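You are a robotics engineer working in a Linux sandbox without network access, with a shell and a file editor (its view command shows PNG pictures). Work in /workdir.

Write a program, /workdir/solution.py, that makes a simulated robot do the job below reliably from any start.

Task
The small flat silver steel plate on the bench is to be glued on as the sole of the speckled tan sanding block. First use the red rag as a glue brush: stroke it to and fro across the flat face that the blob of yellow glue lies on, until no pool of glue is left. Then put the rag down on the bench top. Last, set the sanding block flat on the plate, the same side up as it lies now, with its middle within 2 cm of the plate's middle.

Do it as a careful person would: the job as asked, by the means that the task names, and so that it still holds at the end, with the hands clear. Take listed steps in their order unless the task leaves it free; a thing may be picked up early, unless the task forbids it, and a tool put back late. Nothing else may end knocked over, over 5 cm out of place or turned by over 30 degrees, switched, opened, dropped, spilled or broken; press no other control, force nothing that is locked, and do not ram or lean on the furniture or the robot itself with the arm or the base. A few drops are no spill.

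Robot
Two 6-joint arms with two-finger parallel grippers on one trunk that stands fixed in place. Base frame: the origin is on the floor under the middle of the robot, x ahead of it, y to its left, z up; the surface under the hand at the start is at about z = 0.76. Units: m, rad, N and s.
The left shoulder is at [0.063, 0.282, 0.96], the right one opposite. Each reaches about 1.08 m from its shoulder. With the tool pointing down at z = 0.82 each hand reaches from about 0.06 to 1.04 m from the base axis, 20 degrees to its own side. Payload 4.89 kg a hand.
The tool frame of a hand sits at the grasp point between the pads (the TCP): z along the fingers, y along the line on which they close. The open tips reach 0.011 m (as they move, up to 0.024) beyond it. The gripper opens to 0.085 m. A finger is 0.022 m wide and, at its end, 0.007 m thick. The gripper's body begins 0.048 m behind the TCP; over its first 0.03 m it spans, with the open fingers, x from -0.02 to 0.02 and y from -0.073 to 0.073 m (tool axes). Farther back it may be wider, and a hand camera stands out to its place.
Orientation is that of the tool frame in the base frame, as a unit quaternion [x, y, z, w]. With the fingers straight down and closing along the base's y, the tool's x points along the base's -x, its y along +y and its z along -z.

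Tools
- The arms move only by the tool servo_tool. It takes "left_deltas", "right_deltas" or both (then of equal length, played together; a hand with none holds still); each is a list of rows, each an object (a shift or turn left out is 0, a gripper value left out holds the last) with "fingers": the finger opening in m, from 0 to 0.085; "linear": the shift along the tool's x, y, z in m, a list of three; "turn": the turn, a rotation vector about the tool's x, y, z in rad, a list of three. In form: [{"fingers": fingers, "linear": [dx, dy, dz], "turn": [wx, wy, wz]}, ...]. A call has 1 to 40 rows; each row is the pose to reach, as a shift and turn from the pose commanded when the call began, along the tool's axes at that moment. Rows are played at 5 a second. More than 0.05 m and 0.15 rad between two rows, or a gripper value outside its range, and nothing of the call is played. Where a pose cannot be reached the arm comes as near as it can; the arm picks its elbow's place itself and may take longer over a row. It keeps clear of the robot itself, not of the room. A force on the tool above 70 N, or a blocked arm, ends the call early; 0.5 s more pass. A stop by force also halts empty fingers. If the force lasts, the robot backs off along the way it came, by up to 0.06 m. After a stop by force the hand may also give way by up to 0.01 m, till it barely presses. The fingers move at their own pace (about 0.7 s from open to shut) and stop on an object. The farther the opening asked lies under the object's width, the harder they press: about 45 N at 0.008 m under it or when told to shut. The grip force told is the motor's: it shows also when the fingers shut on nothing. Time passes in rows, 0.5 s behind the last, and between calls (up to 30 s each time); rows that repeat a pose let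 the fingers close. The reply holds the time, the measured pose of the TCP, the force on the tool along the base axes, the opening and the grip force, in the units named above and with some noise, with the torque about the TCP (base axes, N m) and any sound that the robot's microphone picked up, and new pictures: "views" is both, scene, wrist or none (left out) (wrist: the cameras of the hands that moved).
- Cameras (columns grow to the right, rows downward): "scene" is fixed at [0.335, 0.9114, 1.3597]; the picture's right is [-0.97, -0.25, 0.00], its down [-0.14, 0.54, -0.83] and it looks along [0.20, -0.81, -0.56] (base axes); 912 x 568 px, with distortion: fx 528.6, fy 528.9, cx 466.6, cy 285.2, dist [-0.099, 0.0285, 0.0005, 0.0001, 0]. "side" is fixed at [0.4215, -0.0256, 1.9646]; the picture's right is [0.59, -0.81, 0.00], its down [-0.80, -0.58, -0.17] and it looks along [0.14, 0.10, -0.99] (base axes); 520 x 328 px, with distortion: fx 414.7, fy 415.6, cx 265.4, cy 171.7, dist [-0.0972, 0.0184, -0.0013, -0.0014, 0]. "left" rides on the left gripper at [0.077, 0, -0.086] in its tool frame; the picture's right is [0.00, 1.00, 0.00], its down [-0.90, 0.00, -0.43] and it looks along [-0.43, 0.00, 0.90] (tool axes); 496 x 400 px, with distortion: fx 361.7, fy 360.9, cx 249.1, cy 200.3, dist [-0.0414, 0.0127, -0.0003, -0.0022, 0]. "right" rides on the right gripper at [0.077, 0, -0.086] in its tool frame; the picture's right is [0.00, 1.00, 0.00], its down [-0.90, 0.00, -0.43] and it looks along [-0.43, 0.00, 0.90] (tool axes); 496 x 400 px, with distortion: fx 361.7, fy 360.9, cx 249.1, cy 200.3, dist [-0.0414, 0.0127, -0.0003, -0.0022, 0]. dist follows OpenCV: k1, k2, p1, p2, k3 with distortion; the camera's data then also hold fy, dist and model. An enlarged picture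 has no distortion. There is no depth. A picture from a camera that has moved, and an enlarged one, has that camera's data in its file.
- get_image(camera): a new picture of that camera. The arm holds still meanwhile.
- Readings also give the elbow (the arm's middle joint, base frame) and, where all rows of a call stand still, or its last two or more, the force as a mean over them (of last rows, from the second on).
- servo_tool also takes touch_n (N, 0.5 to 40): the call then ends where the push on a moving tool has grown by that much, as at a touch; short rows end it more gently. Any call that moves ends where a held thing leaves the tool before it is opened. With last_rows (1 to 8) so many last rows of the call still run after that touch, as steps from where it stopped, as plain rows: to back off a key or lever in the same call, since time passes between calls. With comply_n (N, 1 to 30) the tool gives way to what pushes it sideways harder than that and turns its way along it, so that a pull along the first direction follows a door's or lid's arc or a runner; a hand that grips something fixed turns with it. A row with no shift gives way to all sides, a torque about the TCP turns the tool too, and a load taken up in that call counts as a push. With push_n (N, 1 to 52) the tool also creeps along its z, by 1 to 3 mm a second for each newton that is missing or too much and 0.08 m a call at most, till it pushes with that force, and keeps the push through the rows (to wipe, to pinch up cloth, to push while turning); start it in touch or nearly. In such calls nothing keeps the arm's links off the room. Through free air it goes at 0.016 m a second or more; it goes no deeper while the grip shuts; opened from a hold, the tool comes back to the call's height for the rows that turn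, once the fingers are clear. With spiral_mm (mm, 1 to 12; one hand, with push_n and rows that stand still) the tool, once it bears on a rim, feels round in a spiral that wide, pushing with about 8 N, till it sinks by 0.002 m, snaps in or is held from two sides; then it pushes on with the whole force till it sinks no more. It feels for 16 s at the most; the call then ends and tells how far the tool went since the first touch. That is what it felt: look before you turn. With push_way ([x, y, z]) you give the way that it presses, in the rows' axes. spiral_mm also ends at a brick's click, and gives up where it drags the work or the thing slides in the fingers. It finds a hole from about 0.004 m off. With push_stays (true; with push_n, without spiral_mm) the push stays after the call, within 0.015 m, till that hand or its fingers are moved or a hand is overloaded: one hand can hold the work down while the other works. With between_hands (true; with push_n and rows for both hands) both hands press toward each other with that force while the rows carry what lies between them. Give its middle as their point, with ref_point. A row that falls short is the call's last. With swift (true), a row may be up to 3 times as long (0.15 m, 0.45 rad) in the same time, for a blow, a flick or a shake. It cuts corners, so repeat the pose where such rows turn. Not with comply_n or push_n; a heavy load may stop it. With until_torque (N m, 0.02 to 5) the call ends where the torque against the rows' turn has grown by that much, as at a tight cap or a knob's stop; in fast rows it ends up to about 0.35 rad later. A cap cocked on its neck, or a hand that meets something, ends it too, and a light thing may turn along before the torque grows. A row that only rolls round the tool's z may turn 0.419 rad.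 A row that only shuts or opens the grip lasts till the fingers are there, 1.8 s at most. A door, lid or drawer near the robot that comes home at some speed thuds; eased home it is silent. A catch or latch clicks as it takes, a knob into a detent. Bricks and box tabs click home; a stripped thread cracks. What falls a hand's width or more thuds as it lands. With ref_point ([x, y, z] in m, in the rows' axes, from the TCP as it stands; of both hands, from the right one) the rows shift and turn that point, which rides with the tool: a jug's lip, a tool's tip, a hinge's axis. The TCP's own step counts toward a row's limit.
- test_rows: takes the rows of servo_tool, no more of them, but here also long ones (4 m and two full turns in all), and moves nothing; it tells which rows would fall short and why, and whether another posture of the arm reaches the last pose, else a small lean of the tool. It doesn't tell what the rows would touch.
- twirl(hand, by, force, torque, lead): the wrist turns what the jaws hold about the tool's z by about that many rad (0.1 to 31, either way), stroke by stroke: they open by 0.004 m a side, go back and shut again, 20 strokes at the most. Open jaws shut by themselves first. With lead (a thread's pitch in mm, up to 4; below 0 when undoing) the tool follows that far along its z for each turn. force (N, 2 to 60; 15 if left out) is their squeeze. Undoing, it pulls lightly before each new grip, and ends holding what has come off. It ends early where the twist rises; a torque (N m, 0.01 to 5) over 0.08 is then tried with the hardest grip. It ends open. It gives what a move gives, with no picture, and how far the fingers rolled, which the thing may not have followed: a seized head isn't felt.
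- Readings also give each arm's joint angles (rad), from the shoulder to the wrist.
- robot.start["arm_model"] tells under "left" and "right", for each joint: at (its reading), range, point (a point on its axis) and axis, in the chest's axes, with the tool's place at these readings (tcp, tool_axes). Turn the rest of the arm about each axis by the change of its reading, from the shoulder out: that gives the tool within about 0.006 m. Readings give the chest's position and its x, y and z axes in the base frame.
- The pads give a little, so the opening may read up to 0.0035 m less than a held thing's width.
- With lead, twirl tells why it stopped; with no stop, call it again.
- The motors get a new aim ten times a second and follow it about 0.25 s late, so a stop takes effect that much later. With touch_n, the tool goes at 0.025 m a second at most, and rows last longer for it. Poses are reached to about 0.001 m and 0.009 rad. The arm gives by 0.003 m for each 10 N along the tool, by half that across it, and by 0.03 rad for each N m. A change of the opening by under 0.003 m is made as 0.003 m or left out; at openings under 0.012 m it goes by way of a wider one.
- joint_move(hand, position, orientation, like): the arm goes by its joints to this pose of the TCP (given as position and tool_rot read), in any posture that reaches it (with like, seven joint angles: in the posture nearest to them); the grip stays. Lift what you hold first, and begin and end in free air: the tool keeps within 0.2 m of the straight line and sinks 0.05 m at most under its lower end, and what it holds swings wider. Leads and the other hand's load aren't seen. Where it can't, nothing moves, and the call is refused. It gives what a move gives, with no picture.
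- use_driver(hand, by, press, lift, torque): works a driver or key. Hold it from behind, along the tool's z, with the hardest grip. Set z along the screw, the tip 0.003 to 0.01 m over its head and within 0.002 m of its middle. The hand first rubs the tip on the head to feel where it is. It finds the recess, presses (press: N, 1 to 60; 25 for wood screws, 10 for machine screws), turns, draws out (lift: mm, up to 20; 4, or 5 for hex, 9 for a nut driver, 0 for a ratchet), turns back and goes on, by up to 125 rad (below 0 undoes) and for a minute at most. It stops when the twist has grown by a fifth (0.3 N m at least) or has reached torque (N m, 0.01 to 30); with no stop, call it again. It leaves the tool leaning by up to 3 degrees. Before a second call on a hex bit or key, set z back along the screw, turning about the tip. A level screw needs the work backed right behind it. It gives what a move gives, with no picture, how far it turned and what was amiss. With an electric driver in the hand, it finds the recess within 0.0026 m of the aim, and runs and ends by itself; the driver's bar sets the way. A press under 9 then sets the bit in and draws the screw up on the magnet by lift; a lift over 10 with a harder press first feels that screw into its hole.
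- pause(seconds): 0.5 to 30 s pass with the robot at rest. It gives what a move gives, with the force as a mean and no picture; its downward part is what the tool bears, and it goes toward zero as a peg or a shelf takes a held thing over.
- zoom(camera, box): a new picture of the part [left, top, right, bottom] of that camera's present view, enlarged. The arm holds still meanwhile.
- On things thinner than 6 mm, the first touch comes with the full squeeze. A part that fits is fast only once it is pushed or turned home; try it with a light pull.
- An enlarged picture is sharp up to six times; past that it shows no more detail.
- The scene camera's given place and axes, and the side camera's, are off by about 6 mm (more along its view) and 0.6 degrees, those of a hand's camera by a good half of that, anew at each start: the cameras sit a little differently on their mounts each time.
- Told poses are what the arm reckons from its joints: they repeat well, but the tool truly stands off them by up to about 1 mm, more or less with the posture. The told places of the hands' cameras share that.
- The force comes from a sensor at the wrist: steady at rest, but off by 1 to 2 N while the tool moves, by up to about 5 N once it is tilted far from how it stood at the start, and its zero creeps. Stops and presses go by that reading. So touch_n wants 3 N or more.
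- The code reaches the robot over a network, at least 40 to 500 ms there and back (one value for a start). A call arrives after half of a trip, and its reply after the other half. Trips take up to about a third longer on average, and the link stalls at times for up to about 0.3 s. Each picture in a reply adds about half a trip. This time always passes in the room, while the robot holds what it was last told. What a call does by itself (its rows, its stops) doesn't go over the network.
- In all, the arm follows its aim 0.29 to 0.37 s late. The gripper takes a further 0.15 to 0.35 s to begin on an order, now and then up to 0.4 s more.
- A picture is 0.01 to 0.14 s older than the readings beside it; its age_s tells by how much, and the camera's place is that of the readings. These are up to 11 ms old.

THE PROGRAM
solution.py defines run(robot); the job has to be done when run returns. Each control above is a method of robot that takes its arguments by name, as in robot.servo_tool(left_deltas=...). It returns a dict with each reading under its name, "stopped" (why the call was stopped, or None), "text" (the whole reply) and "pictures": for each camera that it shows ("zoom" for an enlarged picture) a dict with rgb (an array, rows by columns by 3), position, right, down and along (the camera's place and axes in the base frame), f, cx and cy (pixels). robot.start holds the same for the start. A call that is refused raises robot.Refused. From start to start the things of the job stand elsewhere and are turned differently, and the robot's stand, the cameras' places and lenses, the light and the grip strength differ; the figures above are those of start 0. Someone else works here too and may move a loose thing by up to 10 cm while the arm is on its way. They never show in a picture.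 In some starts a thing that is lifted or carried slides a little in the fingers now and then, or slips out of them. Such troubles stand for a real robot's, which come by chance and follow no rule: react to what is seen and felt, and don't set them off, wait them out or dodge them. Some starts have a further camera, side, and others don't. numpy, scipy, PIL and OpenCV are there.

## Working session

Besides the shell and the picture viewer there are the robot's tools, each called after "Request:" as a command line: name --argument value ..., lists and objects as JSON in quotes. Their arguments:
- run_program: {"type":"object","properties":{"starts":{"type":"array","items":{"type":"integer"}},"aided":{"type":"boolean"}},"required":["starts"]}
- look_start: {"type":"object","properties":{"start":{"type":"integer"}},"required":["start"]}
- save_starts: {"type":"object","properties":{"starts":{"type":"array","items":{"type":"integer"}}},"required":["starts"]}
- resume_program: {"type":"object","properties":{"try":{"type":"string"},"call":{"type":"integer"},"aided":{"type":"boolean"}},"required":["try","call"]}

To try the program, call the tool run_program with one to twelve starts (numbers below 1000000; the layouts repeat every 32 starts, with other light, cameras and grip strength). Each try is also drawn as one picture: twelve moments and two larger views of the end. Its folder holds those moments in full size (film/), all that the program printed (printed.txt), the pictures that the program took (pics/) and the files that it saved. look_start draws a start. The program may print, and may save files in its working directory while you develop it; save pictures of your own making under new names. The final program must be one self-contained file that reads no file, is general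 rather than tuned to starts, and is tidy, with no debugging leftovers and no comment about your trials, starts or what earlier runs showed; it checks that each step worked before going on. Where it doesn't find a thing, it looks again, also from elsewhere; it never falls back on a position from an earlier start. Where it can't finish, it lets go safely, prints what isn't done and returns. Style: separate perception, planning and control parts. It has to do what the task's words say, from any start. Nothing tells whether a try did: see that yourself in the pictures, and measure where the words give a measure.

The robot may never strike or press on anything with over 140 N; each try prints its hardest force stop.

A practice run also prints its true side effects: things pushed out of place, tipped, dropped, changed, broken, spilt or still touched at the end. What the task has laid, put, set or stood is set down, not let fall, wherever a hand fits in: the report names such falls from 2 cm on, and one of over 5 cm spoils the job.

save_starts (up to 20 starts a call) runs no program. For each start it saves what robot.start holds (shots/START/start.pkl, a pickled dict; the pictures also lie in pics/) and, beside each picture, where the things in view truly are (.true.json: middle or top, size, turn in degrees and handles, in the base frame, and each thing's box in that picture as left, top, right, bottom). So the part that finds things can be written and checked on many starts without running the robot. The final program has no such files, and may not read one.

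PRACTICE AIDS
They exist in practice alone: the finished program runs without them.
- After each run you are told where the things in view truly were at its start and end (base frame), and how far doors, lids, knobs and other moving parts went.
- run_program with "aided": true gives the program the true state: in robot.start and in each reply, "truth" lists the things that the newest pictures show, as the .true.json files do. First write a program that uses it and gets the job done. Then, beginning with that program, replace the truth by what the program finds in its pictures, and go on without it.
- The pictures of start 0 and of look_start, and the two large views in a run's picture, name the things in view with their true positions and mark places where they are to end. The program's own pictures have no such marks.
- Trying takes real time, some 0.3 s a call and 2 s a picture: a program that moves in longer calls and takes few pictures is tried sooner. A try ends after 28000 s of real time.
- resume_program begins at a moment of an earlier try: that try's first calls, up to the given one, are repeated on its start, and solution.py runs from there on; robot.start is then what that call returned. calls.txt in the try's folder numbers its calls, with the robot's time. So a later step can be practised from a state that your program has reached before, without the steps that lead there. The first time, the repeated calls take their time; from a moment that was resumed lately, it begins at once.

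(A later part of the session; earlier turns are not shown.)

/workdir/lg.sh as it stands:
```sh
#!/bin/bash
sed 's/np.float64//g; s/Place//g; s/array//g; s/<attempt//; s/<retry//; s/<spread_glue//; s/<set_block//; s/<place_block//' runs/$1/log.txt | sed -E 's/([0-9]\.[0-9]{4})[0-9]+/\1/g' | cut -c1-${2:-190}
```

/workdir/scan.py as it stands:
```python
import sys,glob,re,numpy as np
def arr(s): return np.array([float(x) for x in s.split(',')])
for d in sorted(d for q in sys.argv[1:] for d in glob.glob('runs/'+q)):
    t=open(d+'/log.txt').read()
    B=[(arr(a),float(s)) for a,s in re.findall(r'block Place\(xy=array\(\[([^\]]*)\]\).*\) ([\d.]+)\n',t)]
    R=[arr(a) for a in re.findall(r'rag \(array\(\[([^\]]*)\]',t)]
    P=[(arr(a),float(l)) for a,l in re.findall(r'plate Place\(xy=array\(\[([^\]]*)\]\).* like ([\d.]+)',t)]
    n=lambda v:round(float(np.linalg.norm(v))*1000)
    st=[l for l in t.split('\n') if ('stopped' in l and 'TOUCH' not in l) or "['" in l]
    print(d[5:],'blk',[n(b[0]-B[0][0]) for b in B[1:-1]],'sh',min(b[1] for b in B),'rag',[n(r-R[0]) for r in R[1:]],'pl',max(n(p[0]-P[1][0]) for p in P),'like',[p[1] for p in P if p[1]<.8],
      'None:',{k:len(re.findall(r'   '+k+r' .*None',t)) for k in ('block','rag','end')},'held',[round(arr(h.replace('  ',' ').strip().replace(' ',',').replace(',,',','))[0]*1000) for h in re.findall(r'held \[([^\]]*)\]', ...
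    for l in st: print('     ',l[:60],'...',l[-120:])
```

Request:
run_program --starts '[104,105,106,107,108,109,110,120]' --aided true

```text
start 104: the program ran to its end; ended at 262 s after 111 calls; force stops 0; side effects: none; picture: runs/012_start104/film.png
truly, at the start (base frame, m): shop rag middle [0.613, -0.132, 0.763], its own corners [[0.515, -0.039, 0.763], [0.519, -0.225, 0.763], [0.705, -0.222, 0.765], [0.701, -0.037, 0.763]], 100% lying open; steel bench top top [0.835, 0.08, 0.76], turned -90.0 degrees; sanding block middle [0.681, 0.322, 0.775], turned -90.0 degrees; steel plate middle [0.63, 0.15, 0.764], turned -90.0 degrees; flat bar middle [0.762, 0.3, 0.765], turned -89.0 degrees; cross-peen hammer middle [0.806, -0.158, 0.776], turned -93.0 degrees; right bench drawer middle [0.628, -0.17, 0.644], slid to 0.0 (shut 0.0, open 0.33); square bar middle [0.815, 0.31, 0.767], turned -91.0 degrees
truly, at the end (base frame, m): shop rag middle [0.608, -0.119, 0.774], its own corners [[0.582, -0.141, 0.764], [0.524, -0.139, 0.763], [0.662, -0.187, 0.763], [0.671, -0.155, 0.762]], 40% lying open; steel bench top top [0.835, 0.08, 0.76], turned -90.0 degrees; sanding block middle [0.627, 0.149, 0.783], turned -89.0 degrees; steel plate middle [0.63, 0.15, 0.764], turned -90.0 degrees; flat bar middle [0.762, 0.3, 0.765], turned -89.0 degrees; square bar middle [0.815, 0.31, 0.767], turned -91.0 degrees; cross-peen hammer middle [0.806, -0.158, 0.776], turned -93.0 degrees; spring steel strip middle [0.872, 0.29, 0.764], turned -90.0 degrees; right bench drawer middle [0.628, -0.17, 0.644], slid to 0.0 (shut 0.0, open 0.33); wrench jaw middle [0.988, 0.132, 0.777], slid to -0.0 (shut -0.012, open 0.03); pipe wrench middle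 [0.978, 0.315, 0.773], turned -90.0 degrees; wire brush middle [0.905, -0.17, 0.78], turned -88.0 degrees; wrench nut middle [1.003, 0.185, 0.777], turned to -0.0 degrees (shut -1080.0, open 2700.0)
truly, parts that move: right bench drawer slides from 0 (shut) to 330 (open) mm: 0 at the start, 0 to 0 on the way, 0 at the end; wrench nut turns from -1080 (shut) to 2700 (open) degrees: -0 at the start, -0 to -0 on the way, -0 at the end; wrench jaw slides from -12 (shut) to 30 (open) mm: -0 at the start, -0 to -0 on the way, -0 at the end; left bench drawer slides from 0 (shut) to 330 (open) mm: 0 at the start, 0 to 0 on the way, 0 at the end; box jaw tongs rein turns from -7 (shut) to 28 (open) degrees: -0.1 at the start, -0.1 to -0.1 on the way, -0.1 at the end
Trying again: the left hand lost what it held.
Trying again: the right arm was held up on its way.
Trying again: the left hand lost what it held.
Done: the glue is spread, the rag is down and the block lies on the plate.

start 105: the program ran to its end; ended at 248 s after 102 calls; force stops 0; side effects: none; picture: runs/012_start105/film.png
truly, at the start (base frame, m): shop rag middle [0.613, -0.082, 0.763], its own corners [[0.515, 0.011, 0.763], [0.519, -0.175, 0.763], [0.705, -0.172, 0.765], [0.701, 0.013, 0.763]], 100% lying open; steel bench top top [0.835, 0.13, 0.76], turned -90.0 degrees; sanding block middle [0.613, 0.324, 0.775], turned -90.0 degrees; steel plate middle [0.617, 0.195, 0.764], turned -172.0 degrees; safety goggles middle [0.62, -0.2, 0.652], turned -90.0 degrees; flat bar middle [0.762, 0.35, 0.765], turned -89.0 degrees; right bench drawer middle [0.628, -0.12, 0.644], slid to 0.0 (shut 0.0, open 0.33); wire brush middle [0.905, -0.12, 0.78], turned -88.0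 degrees; cross-peen hammer middle [0.806, -0.108, 0.776], turned -93.0 degrees; square bar middle [0.815, 0.36, 0.767], turned -91.0 degrees; spring steel strip middle [0.872, 0.34, 0.764], turned -90.0 degrees; tape measure middle [0.58, 0.02, 0.652], turned -90.0 degrees; hand file middle [0.965, -0.128, 0.769], turned -91.0 degrees
truly, at the end (base frame, m): shop rag middle [0.613, -0.073, 0.777], its own corners [[0.543, -0.012, 0.769], [0.596, -0.143, 0.764], [0.659, -0.074, 0.768], [0.675, -0.073, 0.762]], 39% lying open; steel bench top top [0.835, 0.13, 0.76], turned -90.0 degrees; sanding block middle [0.617, 0.196, 0.783], turned -172.0 degrees; steel plate middle [0.617, 0.195, 0.764], turned -172.0 degrees; flat bar middle [0.762, 0.35, 0.765], turned -89.0 degrees; square bar middle [0.815, 0.36, 0.767], turned -91.0 degrees; cross-peen hammer middle [0.806, -0.108, 0.776], turned -93.0 degrees; spring steel strip middle [0.872, 0.34, 0.764], turned -90.0 degrees; tape measure middle [0.58, 0.02, 0.652], turned -90.0 degrees; right bench drawer middle [0.628, -0.12, 0.644], slid to 0.0 (shut 0.0, open 0.33); safety goggles middle [0.62, -0.2, 0.652], turned -90.0 degrees; wrench jaw middle [0.988, 0.182, 0.777], slid to -0.0 (shut -0.012, open 0.03); pipe wrench middle [0.978, 0.365, 0.773], turned -90.0 degrees; wire brush middle [0.905, -0.12, 0.78], turned -88.0 degrees; wrench nut middle [1.003, 0.235, 0.777], turned to -0.0 degrees (shut -1080.0, open 2700.0)
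truly, parts that move: right bench drawer slides from 0 (shut) to 330 (open) mm: 0 at the start, 0 to 0 on the way, 0 at the end; left bench drawer slides from 0 (shut) to 330 (open) mm: 0 at the start, 0 to 0 on the way, 0 at the end; wrench nut turns from -1080 (shut) to 2700 (open) degrees: -0 at the start, -0 to -0 on the way, -0 at the end; wrench jaw slides from -12 (shut) to 30 (open) mm: -0 at the start, -0 to -0 on the way, -0 at the end; box jaw tongs rein turns from -7 (shut) to 28 (open) degrees: -0.1 at the start, -0.1 to -0.1 on the way, -0.1 at the end
Trying again: the left hand lost what it held.
Done: the glue is spread, the rag is down and the block lies on the plate.

start 106: the program ran to its end; ended at 253 s after 102 calls; force stops 0; side effects: none; picture: runs/012_start106/film.png
truly, at the start (base frame, m): shop rag middle [0.613, -0.032, 0.763], its own corners [[0.515, 0.061, 0.763], [0.519, -0.125, 0.763], [0.705, -0.122, 0.765], [0.701, 0.063, 0.763]], 100% lying open; steel bench top top [0.835, 0.18, 0.76], turned -90.0 degrees; sanding block middle [0.579, 0.543, 0.775], turned -90.0 degrees; steel plate middle [0.63, 0.25, 0.764], turned -90.0 degrees; flat bar middle [0.762, 0.4, 0.765], turned -89.0 degrees; square bar middle [0.815, 0.41, 0.767], turned -91.0 degrees; spring steel strip middle [0.872, 0.39, 0.764], turned -90.0 degrees; right bench drawer middle [0.628, -0.07, 0.644], slid to 0.0 (shut 0.0, open 0.33); cross-peen hammer middle [0.806, -0.058, 0.776], turned -93.0 degrees; wire brush middle [0.905, -0.07, 0.78], turned -88.0 degrees
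truly, at the end (base frame, m): shop rag middle [0.613, -0.005, 0.776], its own corners [[0.515, 0.024, 0.765], [0.54, -0.052, 0.763], [0.678, -0.058, 0.765], [0.689, 0.003, 0.763]], 40% lying open; steel bench top top [0.835, 0.18, 0.76], turned -90.0 degrees; sanding block middle [0.634, 0.248, 0.783], turned -89.0 degrees; steel plate middle [0.63, 0.25, 0.764], turned -90.0 degrees; flat bar middle [0.762, 0.4, 0.765], turned -89.0 degrees; square bar middle [0.815, 0.41, 0.767], turned -91.0 degrees; cross-peen hammer middle [0.806, -0.058, 0.776], turned -93.0 degrees; spring steel strip middle [0.872, 0.39, 0.764], turned -90.0 degrees; wrench jaw middle [0.988, 0.232, 0.777], slid to -0.0 (shut -0.012, open 0.03); pipe wrench middle [0.978, 0.415, 0.773], turned -90.0 degrees; wire brush middle [0.905, -0.07, 0.78], turned -88.0 degrees; wrench nut middle [1.003, 0.285, 0.777], turned to -0.0 degrees (shut -1080.0, open 2700.0)
truly, parts that move: right bench drawer slides from 0 (shut) to 330 (open) mm: 0 at the start, 0 to 0 on the way, 0 at the end; wrench nut turns from -1080 (shut) to 2700 (open) degrees: -0 at the start, -0 to -0 on the way, -0 at the end; wrench jaw slides from -12 (shut) to 30 (open) mm: -0 at the start, -0 to -0 on the way, -0 at the end; left bench drawer slides from 0 (shut) to 330 (open) mm: 0 at the start, 0 to 0 on the way, 0 at the end; box jaw tongs rein turns from -7 (shut) to 28 (open) degrees: -0.1 at the start, -0.1 to -0.1 on the way, -0.1 at the end
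Trying again: the left hand lost what it held.
Done: the glue is spread, the rag is down and the block lies on the plate.

start 107: the program ran to its end; ended at 282 s after 112 calls; force stops 0; side effects: none; picture: runs/012_start107/film.png
truly, at the start (base frame, m): shop rag middle [0.613, -0.082, 0.763], its own corners [[0.515, 0.011, 0.763], [0.519, -0.175, 0.763], [0.705, -0.172, 0.765], [0.701, 0.013, 0.763]], 100% lying open; steel bench top top [0.835, 0.13, 0.76], turned -90.0 degrees; sanding block middle [0.541, 0.52, 0.775], turned -90.0 degrees; steel plate middle [0.616, 0.209, 0.764], turned -148.0 degrees; flat bar middle [0.762, 0.35, 0.765], turned -89.0 degrees; square bar middle [0.815, 0.36, 0.767], turned -91.0 degrees; spring steel strip middle [0.872, 0.34, 0.764], turned -90.0 degrees; cross-peen hammer middle [0.806, -0.108, 0.776], turned -93.0 degrees; right bench drawer middle [0.628, -0.12, 0.644], slid to 0.0 (shut 0.0, open 0.33); wire brush middle [0.905, -0.12, 0.78], turned -88.0 degrees; pipe wrench middle [0.978, 0.365, 0.773], turned -90.0 degrees
truly, at the end (base frame, m): shop rag middle [0.615, -0.054, 0.776], its own corners [[0.559, -0.047, 0.764], [0.552, -0.096, 0.763], [0.693, -0.065, 0.763], [0.691, -0.042, 0.763]], 36% lying open; steel bench top top [0.835, 0.13, 0.76], turned -90.0 degrees; sanding block middle [0.616, 0.211, 0.783], turned -148.0 degrees; steel plate middle [0.616, 0.209, 0.764], turned -148.0 degrees; flat bar middle [0.762, 0.35, 0.765], turned -89.0 degrees; square bar middle [0.815, 0.36, 0.767], turned -91.0 degrees; cross-peen hammer middle [0.806, -0.108, 0.776], turned -93.0 degrees; spring steel strip middle [0.872, 0.34, 0.764], turned -90.0 degrees; right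 bench drawer middle [0.628, -0.12, 0.644], slid to 0.0 (shut 0.0, open 0.33); pipe wrench middle [0.978, 0.365, 0.773], turned -90.0 degrees; wrench jaw middle [0.988, 0.182, 0.777], slid to -0.0 (shut -0.012, open 0.03); wire brush middle [0.905, -0.12, 0.78], turned -88.0 degrees; wrench nut middle [1.003, 0.235, 0.777], turned to -0.0 degrees (shut -1080.0, open 2700.0)
truly, parts that move: right bench drawer slides from 0 (shut) to 330 (open) mm: 0 at the start, 0 to 0 on the way, 0 at the end; wrench jaw slides from -12 (shut) to 30 (open) mm: -0 at the start, -0 to -0 on the way, -0 at the end; wrench nut turns from -1080 (shut) to 2700 (open) degrees: -0 at the start, -0 to -0 on the way, -0 at the end; left bench drawer slides from 0 (shut) to 330 (open) mm: 0 at the start, 0 to 0 on the way, 0 at the end; box jaw tongs rein turns from -7 (shut) to 28 (open) degrees: -0.1 at the start, -0.1 to -0.1 on the way, -0.1 at the end
Trying again: the left hand lost what it held.
Done: the glue is spread, the rag is down and the block lies on the plate.

start 108: the program ran to its end; ended at 335 s after 112 calls; force stops 0; side effects: none; picture: runs/012_start108/film.png
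truly, at the start (base frame, m): shop rag middle [0.663, -0.132, 0.763], its own corners [[0.565, -0.039, 0.763], [0.569, -0.225, 0.763], [0.755, -0.222, 0.765], [0.751, -0.037, 0.763]], 100% lying open; steel bench top top [0.885, 0.08, 0.76], turned -90.0 degrees; sanding block middle [0.605, 0.371, 0.775], turned -90.0 degrees; steel plate middle [0.673, 0.164, 0.764], turned 170.0 degrees; flat bar middle [0.812, 0.3, 0.765], turned -89.0 degrees; square bar middle [0.865, 0.31, 0.767], turned -91.0 degrees; cross-peen hammer middle [0.856, -0.158, 0.776], turned -93.0 degrees; spring steel strip middle [0.922, 0.29, 0.764], turned -90.0 degrees; wire brush middle [0.955, -0.17, 0.78], turned -88.0 degrees; left bench drawer middle [0.678, 0.61, 0.644], slid to 0.0 (shut 0.0, open 0.33)
truly, at the end (base frame, m): shop rag middle [0.653, -0.136, 0.775], its own corners [[0.75, -0.167, 0.763], [0.738, -0.125, 0.763], [0.598, -0.075, 0.763], [0.647, -0.127, 0.763]], 38% lying open; steel bench top top [0.885, 0.08, 0.76], turned -90.0 degrees; sanding block middle [0.672, 0.164, 0.783], turned 170.0 degrees; steel plate middle [0.673, 0.164, 0.764], turned 170.0 degrees; flat bar middle [0.812, 0.3, 0.765], turned -89.0 degrees; square bar middle [0.865, 0.31, 0.767], turned -91.0 degrees; cross-peen hammer middle [0.856, -0.158, 0.776], turned -93.0 degrees; spring steel strip middle [0.922, 0.29, 0.764], turned -90.0 degrees; pipe wrench middle [1.028, 0.315, 0.773], turned -90.0 degrees; wrench jaw middle [1.038, 0.132, 0.777], slid to -0.0 (shut -0.012, open 0.03); wire brush middle [0.955, -0.17, 0.78], turned -88.0 degrees; wrench nut middle [1.053, 0.185, 0.777], turned to -0.0 degrees (shut -1080.0, open 2700.0)
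truly, parts that move: left bench drawer slides from 0 (shut) to 330 (open) mm: 0 at the start, 0 to 0 on the way, 0 at the end; right bench drawer slides from 0 (shut) to 330 (open) mm: 0 at the start, 0 to 0 on the way, 0 at the end; wrench nut turns from -1080 (shut) to 2700 (open) degrees: -0 at the start, -0 to -0 on the way, -0 at the end; wrench jaw slides from -12 (shut) to 30 (open) mm: -0 at the start, -0 to -0 on the way, -0 at the end; box jaw tongs rein turns from -7 (shut) to 28 (open) degrees: -0.1 at the start, -0.1 to -0.1 on the way, -0.1 at the end
Trying again: the left hand lost what it held.
Done: the glue is spread, the rag is down and the block lies on the plate.

start 109: the program ran to its end; ended at 242 s after 102 calls; force stops 0; side effects: none; picture: runs/012_start109/film.png
truly, at the start (base frame, m): shop rag middle [0.663, -0.132, 0.763], its own corners [[0.565, -0.039, 0.763], [0.569, -0.225, 0.763], [0.755, -0.222, 0.765], [0.751, -0.037, 0.763]], 100% lying open; steel bench top top [0.885, 0.08, 0.76], turned -90.0 degrees; sanding block middle [0.605, 0.319, 0.775], turned -90.0 degrees; steel plate middle [0.668, 0.141, 0.764], turned -137.0 degrees; safety goggles middle [0.67, -0.25, 0.652], turned -90.0 degrees; cross-peen hammer middle [0.856, -0.158, 0.776], turned -93.0 degrees; right bench drawer middle [0.678, -0.17, 0.644], slid to 0.0 (shut 0.0, open 0.33); wire brush middle [0.955, -0.17, 0.78], turned -88.0 degrees; flat bar middle [0.812, 0.3, 0.765], turned -89.0 degrees; tape measure middle [0.63, -0.03, 0.652], turned -90.0 degrees; square bar middle [0.865, 0.31, 0.767], turned -91.0 degrees; hand file middle [1.015, -0.178, 0.769], turned -91.0 degrees; spring steel strip middle [0.922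, 0.29, 0.764], turned -90.0 degrees
truly, at the end (base frame, m): shop rag middle [0.675, -0.151, 0.773], its own corners [[0.693, -0.092, 0.763], [0.614, -0.085, 0.763], [0.72, -0.173, 0.763], [0.753, -0.129, 0.765]], 42% lying open; steel bench top top [0.885, 0.08, 0.76], turned -90.0 degrees; sanding block middle [0.672, 0.137, 0.783], turned -138.0 degrees; steel plate middle [0.668, 0.141, 0.764], turned -137.0 degrees; flat bar middle [0.812, 0.3, 0.765], turned -89.0 degrees; cross-peen hammer middle [0.856, -0.158, 0.776], turned -93.0 degrees; square bar middle [0.865, 0.31, 0.767], turned -91.0 degrees; spring steel strip middle [0.922, 0.29, 0.764], turned -90.0 degrees; tape measure middle [0.63, -0.03, 0.652], turned -90.0 degrees; right bench drawer middle [0.678, -0.17, 0.644], slid to 0.0 (shut 0.0, open 0.33); safety goggles middle [0.67, -0.25, 0.652], turned -90.0 degrees; wrench jaw middle [1.038, 0.132, 0.777], slid to -0.0 (shut -0.012, open 0.03); pipe wrench middle [1.028, 0.315, 0.773], turned -90.0 degrees; wire brush middle [0.955, -0.17, 0.78], turned -88.0 degrees; wrench nut middle [1.053, 0.185, 0.777], turned to -0.0 degrees (shut -1080.0, open 2700.0)
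truly, parts that move: right bench drawer slides from 0 (shut) to 330 (open) mm: 0 at the start, 0 to 0 on the way, 0 at the end; left bench drawer slides from 0 (shut) to 330 (open) mm: 0 at the start, 0 to 0 on the way, 0 at the end; wrench nut turns from -1080 (shut) to 2700 (open) degrees: -0 at the start, -0 to -0 on the way, -0 at the end; wrench jaw slides from -12 (shut) to 30 (open) mm: -0 at the start, -0 to -0 on the way, -0 at the end
Trying again: the left hand lost what it held.
Done: the glue is spread, the rag is down and the block lies on the plate.

start 110: the program ran to its end; ended at 266 s after 101 calls; force stops 0; side effects: none; picture: runs/012_start110/film.png
truly, at the start (base frame, m): shop rag middle [0.613, -0.032, 0.763], its own corners [[0.515, 0.061, 0.763], [0.519, -0.125, 0.763], [0.705, -0.122, 0.765], [0.701, 0.063, 0.763]], 100% lying open; steel bench top top [0.835, 0.18, 0.76], turned -90.0 degrees; sanding block middle [0.569, 0.635, 0.775], turned -90.0 degrees; steel plate middle [0.63, 0.25, 0.764], turned -90.0 degrees; right bench drawer middle [0.628, -0.07, 0.644], slid to 0.0 (shut 0.0, open 0.33); cross-peen hammer middle [0.806, -0.058, 0.776], turned -93.0 degrees; flat bar middle [0.762, 0.4, 0.765], turned -89.0 degrees; wire brush middle [0.905, -0.07, 0.78], turned -88.0 degrees; square bar middle [0.815, 0.41, 0.767], turned -91.0 degrees
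truly, at the end (base frame, m): shop rag middle [0.619, -0.022, 0.78], its own corners [[0.52, -0.002, 0.763], [0.564, -0.07, 0.763], [0.654, -0.049, 0.763], [0.638, 0.006, 0.765]], 36% lying open; steel bench top top [0.835, 0.18, 0.76], turned -90.0 degrees; sanding block middle [0.631, 0.264, 0.783], turned -92.0 degrees; steel plate middle [0.633, 0.265, 0.764], turned -93.0 degrees; flat bar middle [0.762, 0.4, 0.765], turned -89.0 degrees; square bar middle [0.815, 0.41, 0.767], turned -91.0 degrees; cross-peen hammer middle [0.806, -0.058, 0.776], turned -93.0 degrees; spring steel strip middle [0.872, 0.39, 0.764], turned -90.0 degrees; pipe wrench middle [0.978, 0.415, 0.773], turned -90.0 degrees; wrench jaw middle [0.988, 0.232, 0.777], slid to -0.0 (shut -0.012, open 0.03); wire brush middle [0.905, -0.07, 0.78], turned -88.0 degrees; wrench nut middle [1.003, 0.285, 0.777], turned to -0.0 degrees (shut -1080.0, open 2700.0)
truly, parts that move: right bench drawer slides from 0 (shut) to 330 (open) mm: 0 at the start, 0 to 0 on the way, 0 at the end; wrench nut turns from -1080 (shut) to 2700 (open) degrees: -0 at the start, -0 to -0 on the way, -0 at the end; wrench jaw slides from -12 (shut) to 30 (open) mm: -0 at the start, -0 to -0 on the way, -0 at the end; left bench drawer slides from 0 (shut) to 330 (open) mm: 0 at the start, 0 to 0 on the way, 0 at the end; box jaw tongs rein turns from -7 (shut) to 28 (open) degrees: -0.1 at the start, -0.1 to -0.1 on the way, -0.1 at the end
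Trying again: the left hand lost what it held.
Done: the glue is spread, the rag is down and the block lies on the plate.

start 120: the program ran to its end; ended at 251 s after 102 calls; force stops 0; side effects: none; picture: runs/012_start120/film.png
truly, at the start (base frame, m): shop rag middle [0.613, -0.082, 0.763], its own corners [[0.515, 0.011, 0.763], [0.519, -0.175, 0.763], [0.705, -0.172, 0.765], [0.701, 0.013, 0.763]], 100% lying open; steel bench top top [0.835, 0.13, 0.76], turned -90.0 degrees; sanding block middle [0.534, 0.349, 0.775], turned -90.0 degrees; steel plate middle [0.63, 0.2, 0.764], turned -90.0 degrees; flat bar middle [0.762, 0.35, 0.765], turned -89.0 degrees; square bar middle [0.815, 0.36, 0.767], turned -91.0 degrees; spring steel strip middle [0.872, 0.34, 0.764], turned -90.0 degrees; right bench drawer middle [0.628, -0.12, 0.644], slid to 0.0 (shut 0.0, open 0.33); cross-peen hammer middle [0.806, -0.108, 0.776], turned -93.0 degrees; pipe wrench middle [0.978, 0.365, 0.773], turned -90.0 degrees; wire brush middle [0.905, -0.12, 0.78], turned -88.0 degrees
truly, at the end (base frame, m): shop rag middle [0.588, -0.042, 0.773], its own corners [[0.516, -0.039, 0.763], [0.52, -0.118, 0.763], [0.681, -0.057, 0.765], [0.585, -0.018, 0.766]], 52% lying open; steel bench top top [0.835, 0.13, 0.76], turned -90.0 degrees; sanding block middle [0.63, 0.198, 0.783], turned -90.0 degrees; steel plate middle [0.63, 0.2, 0.764], turned -90.0 degrees; flat bar middle [0.762, 0.35, 0.765], turned -89.0 degrees; square bar middle [0.815, 0.36, 0.767], turned -91.0 degrees; cross-peen hammer middle [0.806, -0.108, 0.776], turned -93.0 degrees; spring steel strip middle [0.872, 0.34, 0.764], turned -90.0 degrees; wrench jaw middle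 [0.988, 0.182, 0.777], slid to -0.0 (shut -0.012, open 0.03); pipe wrench middle [0.978, 0.365, 0.773], turned -90.0 degrees; wrench nut middle [1.003, 0.235, 0.777], turned to -0.0 degrees (shut -1080.0, open 2700.0); right bench drawer middle [0.628, -0.12, 0.644], slid to 0.0 (shut 0.0, open 0.33)
truly, parts that move: right bench drawer slides from 0 (shut) to 330 (open) mm: 0 at the start, 0 to 0 on the way, 0 at the end; wrench nut turns from -1080 (shut) to 2700 (open) degrees: -0 at the start, -0 to -0 on the way, -0 at the end; wrench jaw slides from -12 (shut) to 30 (open) mm: -0 at the start, -0 to -0 on the way, -0 at the end; left bench drawer slides from 0 (shut) to 330 (open) mm: 0 at the start, 0 to 0 on the way, 0 at the end; box jaw tongs rein turns from -7 (shut) to 28 (open) degrees: -0.1 at the start, -0.1 to -0.1 on the way, -0.1 at the end
Trying again: the left hand lost what it held.
Done: the glue is spread, the rag is down and the block lies on the plate.
```

```bash
cd /workdir && ./lg.sh 012_start104 260 | sed -n '/FAULT rag_drop/,$p' | grep -v -E "get_image|^[0-9]+ zoom" | sed -E 's/ g=[0-9.]+//; s/<pick_up_rag<hold_rag//' | head -64; python3 scan.py '012*' | cut -c1-250
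```

```text
FAULT rag_drop_staging
33 t=90.2 left release<drop<inspected<f<brush p=[0.6314, 0.284, 0.9249] F=[0.9, -0.9, 0.0] op=0.0853  
34 t=93.1 left drop<inspected<f<brush<repeat p=[0.6314, 0.284, 0.9249] F=[1.1, -0.8, 0.3] op=0.0  
35 t=94.8 left move<rise p=[0.6318, 0.2841, 0.9251] F=[0.4, -0.2, 0.2] op=0.0853  
36 t=96.7 left move<travel<travel<pick_up_rag p=[0.5809, 0.2836, 0.9997] F=[1.3, 0.0, -0.4] op=0.0853  
   rag (([0.6508, 0.2946]), (0.2), 1670)
38 t=99.3 left move<travel<travel<pick_up_rag p=[0.6428, 0.2958, 0.8351] F=[0.9, -0.8, -0.1] op=0.0601  
40 t=101.5 left touch_down<brush p=[0.6432, 0.2957, 0.8116] F=[0.8, -0.3, -0.5] op=0.0601 stopped in row 8 (left hand): TOUCH's line 
41 t=105.6 left grip<brush<repeat p=[0.6434, 0.2953, 0.7948] F=[-0.1, 0.0, 7.8] op=0.0117  
42 t=108.3 left move<rise p=[0.643, 0.2954, 0.9227] F=[-0.5, -0.1, -0.7] op=0.0117  
43 t=109.8 left move<travel<travel<inspect_plate p=[0.6311, 0.2851, 0.9245] F=[1.0, 0.3, -0.3] op=0.0112  
   plate (xy=([0.6319, 0.1544]), yaw=(1.5705)) like 0.99 glue [(66, [-5.0, -6.0])]
45 t=114.1 left move<travel<travel<stroke p=[0.638, 0.1231, 0.8835] F=[1.0, -0.7, 0.0] op=0.0112  
46 t=122.4 left touch_down<stroke<f<brush p=[0.6384, 0.1231, 0.8063] F=[0.8, -0.3, 0.9] op=0.0112 stopped in row 39 (left hand): TOUCH's lin 
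47 pause  touch_down<stroke<f<brush
48 t=129.1 left rub<stroke<f<brush p=[0.6318, 0.1575, 0.8053] F=[1.5, -1.5, 3.6] op=0.0112  
49 t=131.8 left move<rise<stroke<f p=[0.6312, 0.1578, 0.924] F=[1.0, -0.6, -0.3] op=0.0112  
50 t=134.1 left move<travel<travel<inspect_plate p=[0.6321, 0.2849, 0.924] F=[0.4, -0.2, 0.1] op=0.0112  
   plate (xy=([0.6318, 0.1543]), yaw=(1.5695)) like 1.0 glue []
52 t=138.3 left move<travel<travel<stroke p=[0.6319, 0.1141, 0.8834] F=[1.3, -0.6, -0.4] op=0.0112  
53 t=146.5 left touch_down<stroke<f<brush p=[0.6319, 0.1144, 0.8069] F=[1.0, -1.0, 1.4] op=0.0112 stopped in row 38 (left hand): TOUCH's lin 
54 pause  touch_down<stroke<f<brush
55 t=156.8 left rub<stroke<f<brush p=[0.6154, 0.1908, 0.8051] F=[1.5, -1.3, 3.1] op=0.0112  
56 t=165.4 left rub<stroke<f<brush p=[0.635, 0.128, 0.8048] F=[0.7, 0.4, 3.0] op=0.0112  
57 t=167.9 left rub<stroke<f<brush p=[0.6317, 0.1543, 0.8048] F=[0.7, -1.9, 3.6] op=0.0112  
58 t=170.8 left move<rise<stroke<f p=[0.631, 0.1542, 0.9237] F=[0.9, -0.4, -0.7] op=0.0112  
59 t=173.3 left move<travel<travel<inspect_plate p=[0.6319, 0.2846, 0.9253] F=[0.4, -0.6, 0.0] op=0.0112  
   plate (xy=([0.6318, 0.1544]), yaw=(1.5705)) like 0.99 glue []
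61 t=178.0 right move<travel<travel<make_room p=[0.4992, -0.5275, 1.1495] F=[-0.3, 0.4, 0.6] op=0.0853  
62 t=183.5 left move<travel<travel<lay_rag p=[0.6172, -0.1281, 0.9254] F=[0.4, 0.1, -0.4] op=0.0112  
63 t=186.8 left move<lay_rag<f<put_rag_down p=[0.6172, -0.128, 0.8195] F=[1.0, -0.4, 0.4] op=0.0112  
64 t=188.9 left touch_down<lay_rag<f<put_rag_down p=[0.6178, -0.1286, 0.7981] F=[1.0, -1.2, 2.7] op=0.0112 stopped in row 8 (left hand): TOUCH's line 
65 pause  touch_down<lay_rag<f<put_rag_down
66 t=192.5 left release<lay_rag<f<put_rag_down<_put p=[0.6175, -0.1278, 0.7975] F=[1.1, -1.2, 0.5] op=0.0504  
67 t=195.4 left move<rise<lay_rag<f p=[0.6172, -0.1275, 0.9251] F=[1.1, -0.7, 0.2] op=0.0853  
68 t=198.5 left move<travel<travel<look_down_on p=[0.5355, -0.1272, 1.1498] F=[1.0, -0.1, 0.3] op=0.0853  
   rag (([ 0.6175, -0.1204]), (-0.22), 1443)
70 t=203.1 left move<travel<travel<_put p=[0.6328, 0.1538, 0.9299] F=[1.5, -0.3, 0.4] op=0.0853  
   plate (xy=([0.6318, 0.1544]), yaw=(1.5705)) like 1.0 glue []
72 t=204.3 left move<rise<pick_up_block p=[0.6328, 0.1538, 0.9301] F=[1.4, -0.4, 0.6] op=0.0853  
73 t=209.8 left move<travel<travel<pick_up_block p=[0.744, 0.2472, 0.9105] F=[1.1, 0.2, 0.5] op=0.0853  
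   block (xy=([0.7018, 0.3364]), yaw=(1.3964)) 0.71
75 t=211.0 left move<rise<pick_up_block p=[0.7441, 0.2473, 0.9104] F=[1.2, -0.2, 0.0] op=0.0853  
76 t=213.3 left move<travel<travel<pick_up_block p=[0.7018, 0.336, 0.9102] F=[0.7, -0.3, 0.0] op=0.0853  
   block (xy=([0.7017, 0.3433]), yaw=(1.3968)) 0.73
78 t=214.9 left move<travel<travel<pick_up_block p=[0.7015, 0.3433, 0.8342] F=[0.7, -0.5, 0.8] op=0.0853  
   block (xy=([0.7019, 0.3443]), yaw=(1.3916)) 0.71
80 t=216.4 left move<grip_block<f<pick_up_block p=[0.7022, 0.3445, 0.8155] F=[0.9, -0.2, 0.5] op=0.0853  
81 t=218.3 left touch_down<grip_block<f<pick_up_block p=[0.7022, 0.3444, 0.7898] F=[0.4, -0.3, 0.1] op=0.0853  
82 t=220.8 left grip<grip_block<f<pick_up_block p=[0.7023, 0.3443, 0.7901] F=[0.9, 0.1, 0.7] op=0.0619  
   held [-0.001 -0.   ]
84 t=222.5 left move<rise<grip_block<f p=[0.7018, 0.3446, 0.8159] F=[0.3, -0.1, -0.7] op=0.0619  
85 t=224.4 left move<travel<travel<inspect_plate p=[0.6315, 0.2947, 0.8151] F=[1.1, -0.3, -0.3] op=0.0577  
86 t=224.8 right move<travel<travel<watch p=[0.4992, -0.5273, 1.1494] F=[-0.8, 0.3, -0.3] op=0.0853 stopped in row 1 (left hand): the held thing left the tool; the commanded pose is now the measured one 
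87 t=225.9 left move<travel<travel<inspect_plate p=[0.6317, 0.2946, 0.8164] F=[1.1, -0.1, 0.0] op=0.0504  
88 t=227.0 left move<rise<pick_up_block p=[0.632, 0.2947, 0.8345] F=[1.1, -0.5, 0.3] op=0.0853  
89 t=228.5 left move<travel<travel<pick_up_block p=[0.6317, 0.2941, 0.9106] F=[0.6, -0.3, -0.7] op=0.0853  
   block (xy=([0.623 , 0.2913]), yaw=(1.3435)) 0.84
91 t=230.1 left move<travel<travel<pick_up_block p=[0.6229, 0.2917, 0.8346] F=[0.7, -0.5, 0.1] op=0.0853  
   block (xy=([0.6234, 0.2951]), yaw=(1.3380)) 0.69
93 t=231.6 left move<grip_block<f<pick_up_block p=[0.6237, 0.2947, 0.8152] F=[0.2, -0.7, 0.7] op=0.0853  
94 t=233.4 left touch_down<grip_block<f<pick_up_block p=[0.6237, 0.2942, 0.7898] F=[0.7, -0.3, -0.3] op=0.0853  
95 t=235.9 left grip<grip_block<f<pick_up_block p=[0.6238, 0.2942, 0.79] F=[0.4, -0.1, 0.4] op=0.0619  
   held [-0. -0.]
012_start104 blk [21, 24, 25, 70, 68] sh 0.67 rag [5, 430, 13] pl 3 like [] None: {'block': 0, 'rag': 1, 'end': 0} held ['-0.001', '-0.', '-0.'] zoom 7
      VARIANT 104 ['rag_drop_staging', 'block_shift_survey'] ... VARIANT 104 ['rag_drop_staging', 'block_shift_survey']
      86 t=224.8 right move<travel<travel<watch p=[0.4992, -0.5273 ...  op=0.0853 g=0.1 stopped in row 1 (left hand): the held thing left the tool; the commanded pose is now the measured one 
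012_start105 blk [4, 2, 3, 4, 2] sh 0.66 rag [2, 285, 10] pl 3 like [] None: {'block': 0, 'rag': 1, 'end': 0} held ['-0.', '0.'] zoom 6
      VARIANT 105 ['rag_drop_on_plate', 'block_shift_last_across'] ... VARIANT 105 ['rag_drop_on_plate', 'block_shift_last_across']
012_start106 blk [6, 6, 285, 283] sh 0.67 rag [9, 10, 15] pl 3 like [] None: {'block': 0, 'rag': 1, 'end': 0} held ['0.001', '-0.003', '-0.004'] zoom 7
      VARIANT 106 ['rag_shift_survey', 'block_drop_hover'] ... VARIANT 106 ['rag_shift_survey', 'block_drop_hover']
012_start107 blk [6, 5, 254, 254] sh 0.79 rag [5, 5, 5, 34] pl 2 like [] None: {'block': 0, 'rag': 1, 'end': 0} held ['0.', '-0.', '-0.003'] zoom 9
      VARIANT 107 ['rag_shift_last', 'block_drop_half', 'plate_shi ... VARIANT 107 ['rag_shift_last', 'block_drop_half', 'plate_shift_brush']
012_start108 blk [4, 3] sh 0.74 rag [3, 219, 8] pl 1 like [] None: {'block': 0, 'rag': 1, 'end': 1} held ['-0.', '0.'] zoom 9
      VARIANT 108 ['rag_drop_near_plate', 'plate_shift_hover'] ... VARIANT 108 ['rag_drop_near_plate', 'plate_shift_hover']
012_start109 blk [7, 7, 11, 12, 13] sh 0.66 rag [1, 448, 23] pl 3 like [] None: {'block': 0, 'rag': 1, 'end': 0} held ['0.04', '-0.001', '-0.002'] zoom 6
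      VARIANT 109 ['rag_drop_on_block', 'block_shift_last_along'] ... VARIANT 109 ['rag_drop_on_block', 'block_shift_last_along']
012_start110 blk [4, 2] sh 0.64 rag [6, 111, 9] pl 16 like [] None: {'block': 0, 'rag': 1, 'end': 0} held ['0.', '-0.'] zoom 7
      VARIANT 110 ['plate_shift_stroke', 'rag_drop_return'] ... VARIANT 110 ['plate_shift_stroke', 'rag_drop_return']
012_start120 blk [6, 2, 6, 6, 66, 68] sh 0.72 rag [3, 38] pl 4 like [] None: {'block': 1, 'rag': 1, 'end': 0} held ['-0.', '-0.001', '-0.001'] zoom 6
      VARIANT 120 ['rag_offcentre', 'block_shift_mid', 'plate_shif ... VARIANT 120 ['rag_offcentre', 'block_shift_mid', 'plate_shift_staging']
      77 t=211.8 left move<travel<travel<inspect_plate p=[0.5555,  ... 4] op=0.05 g=0.0 stopped in row 5 (left hand): the held thing left the tool; the commanded pose is now the measured one 
```

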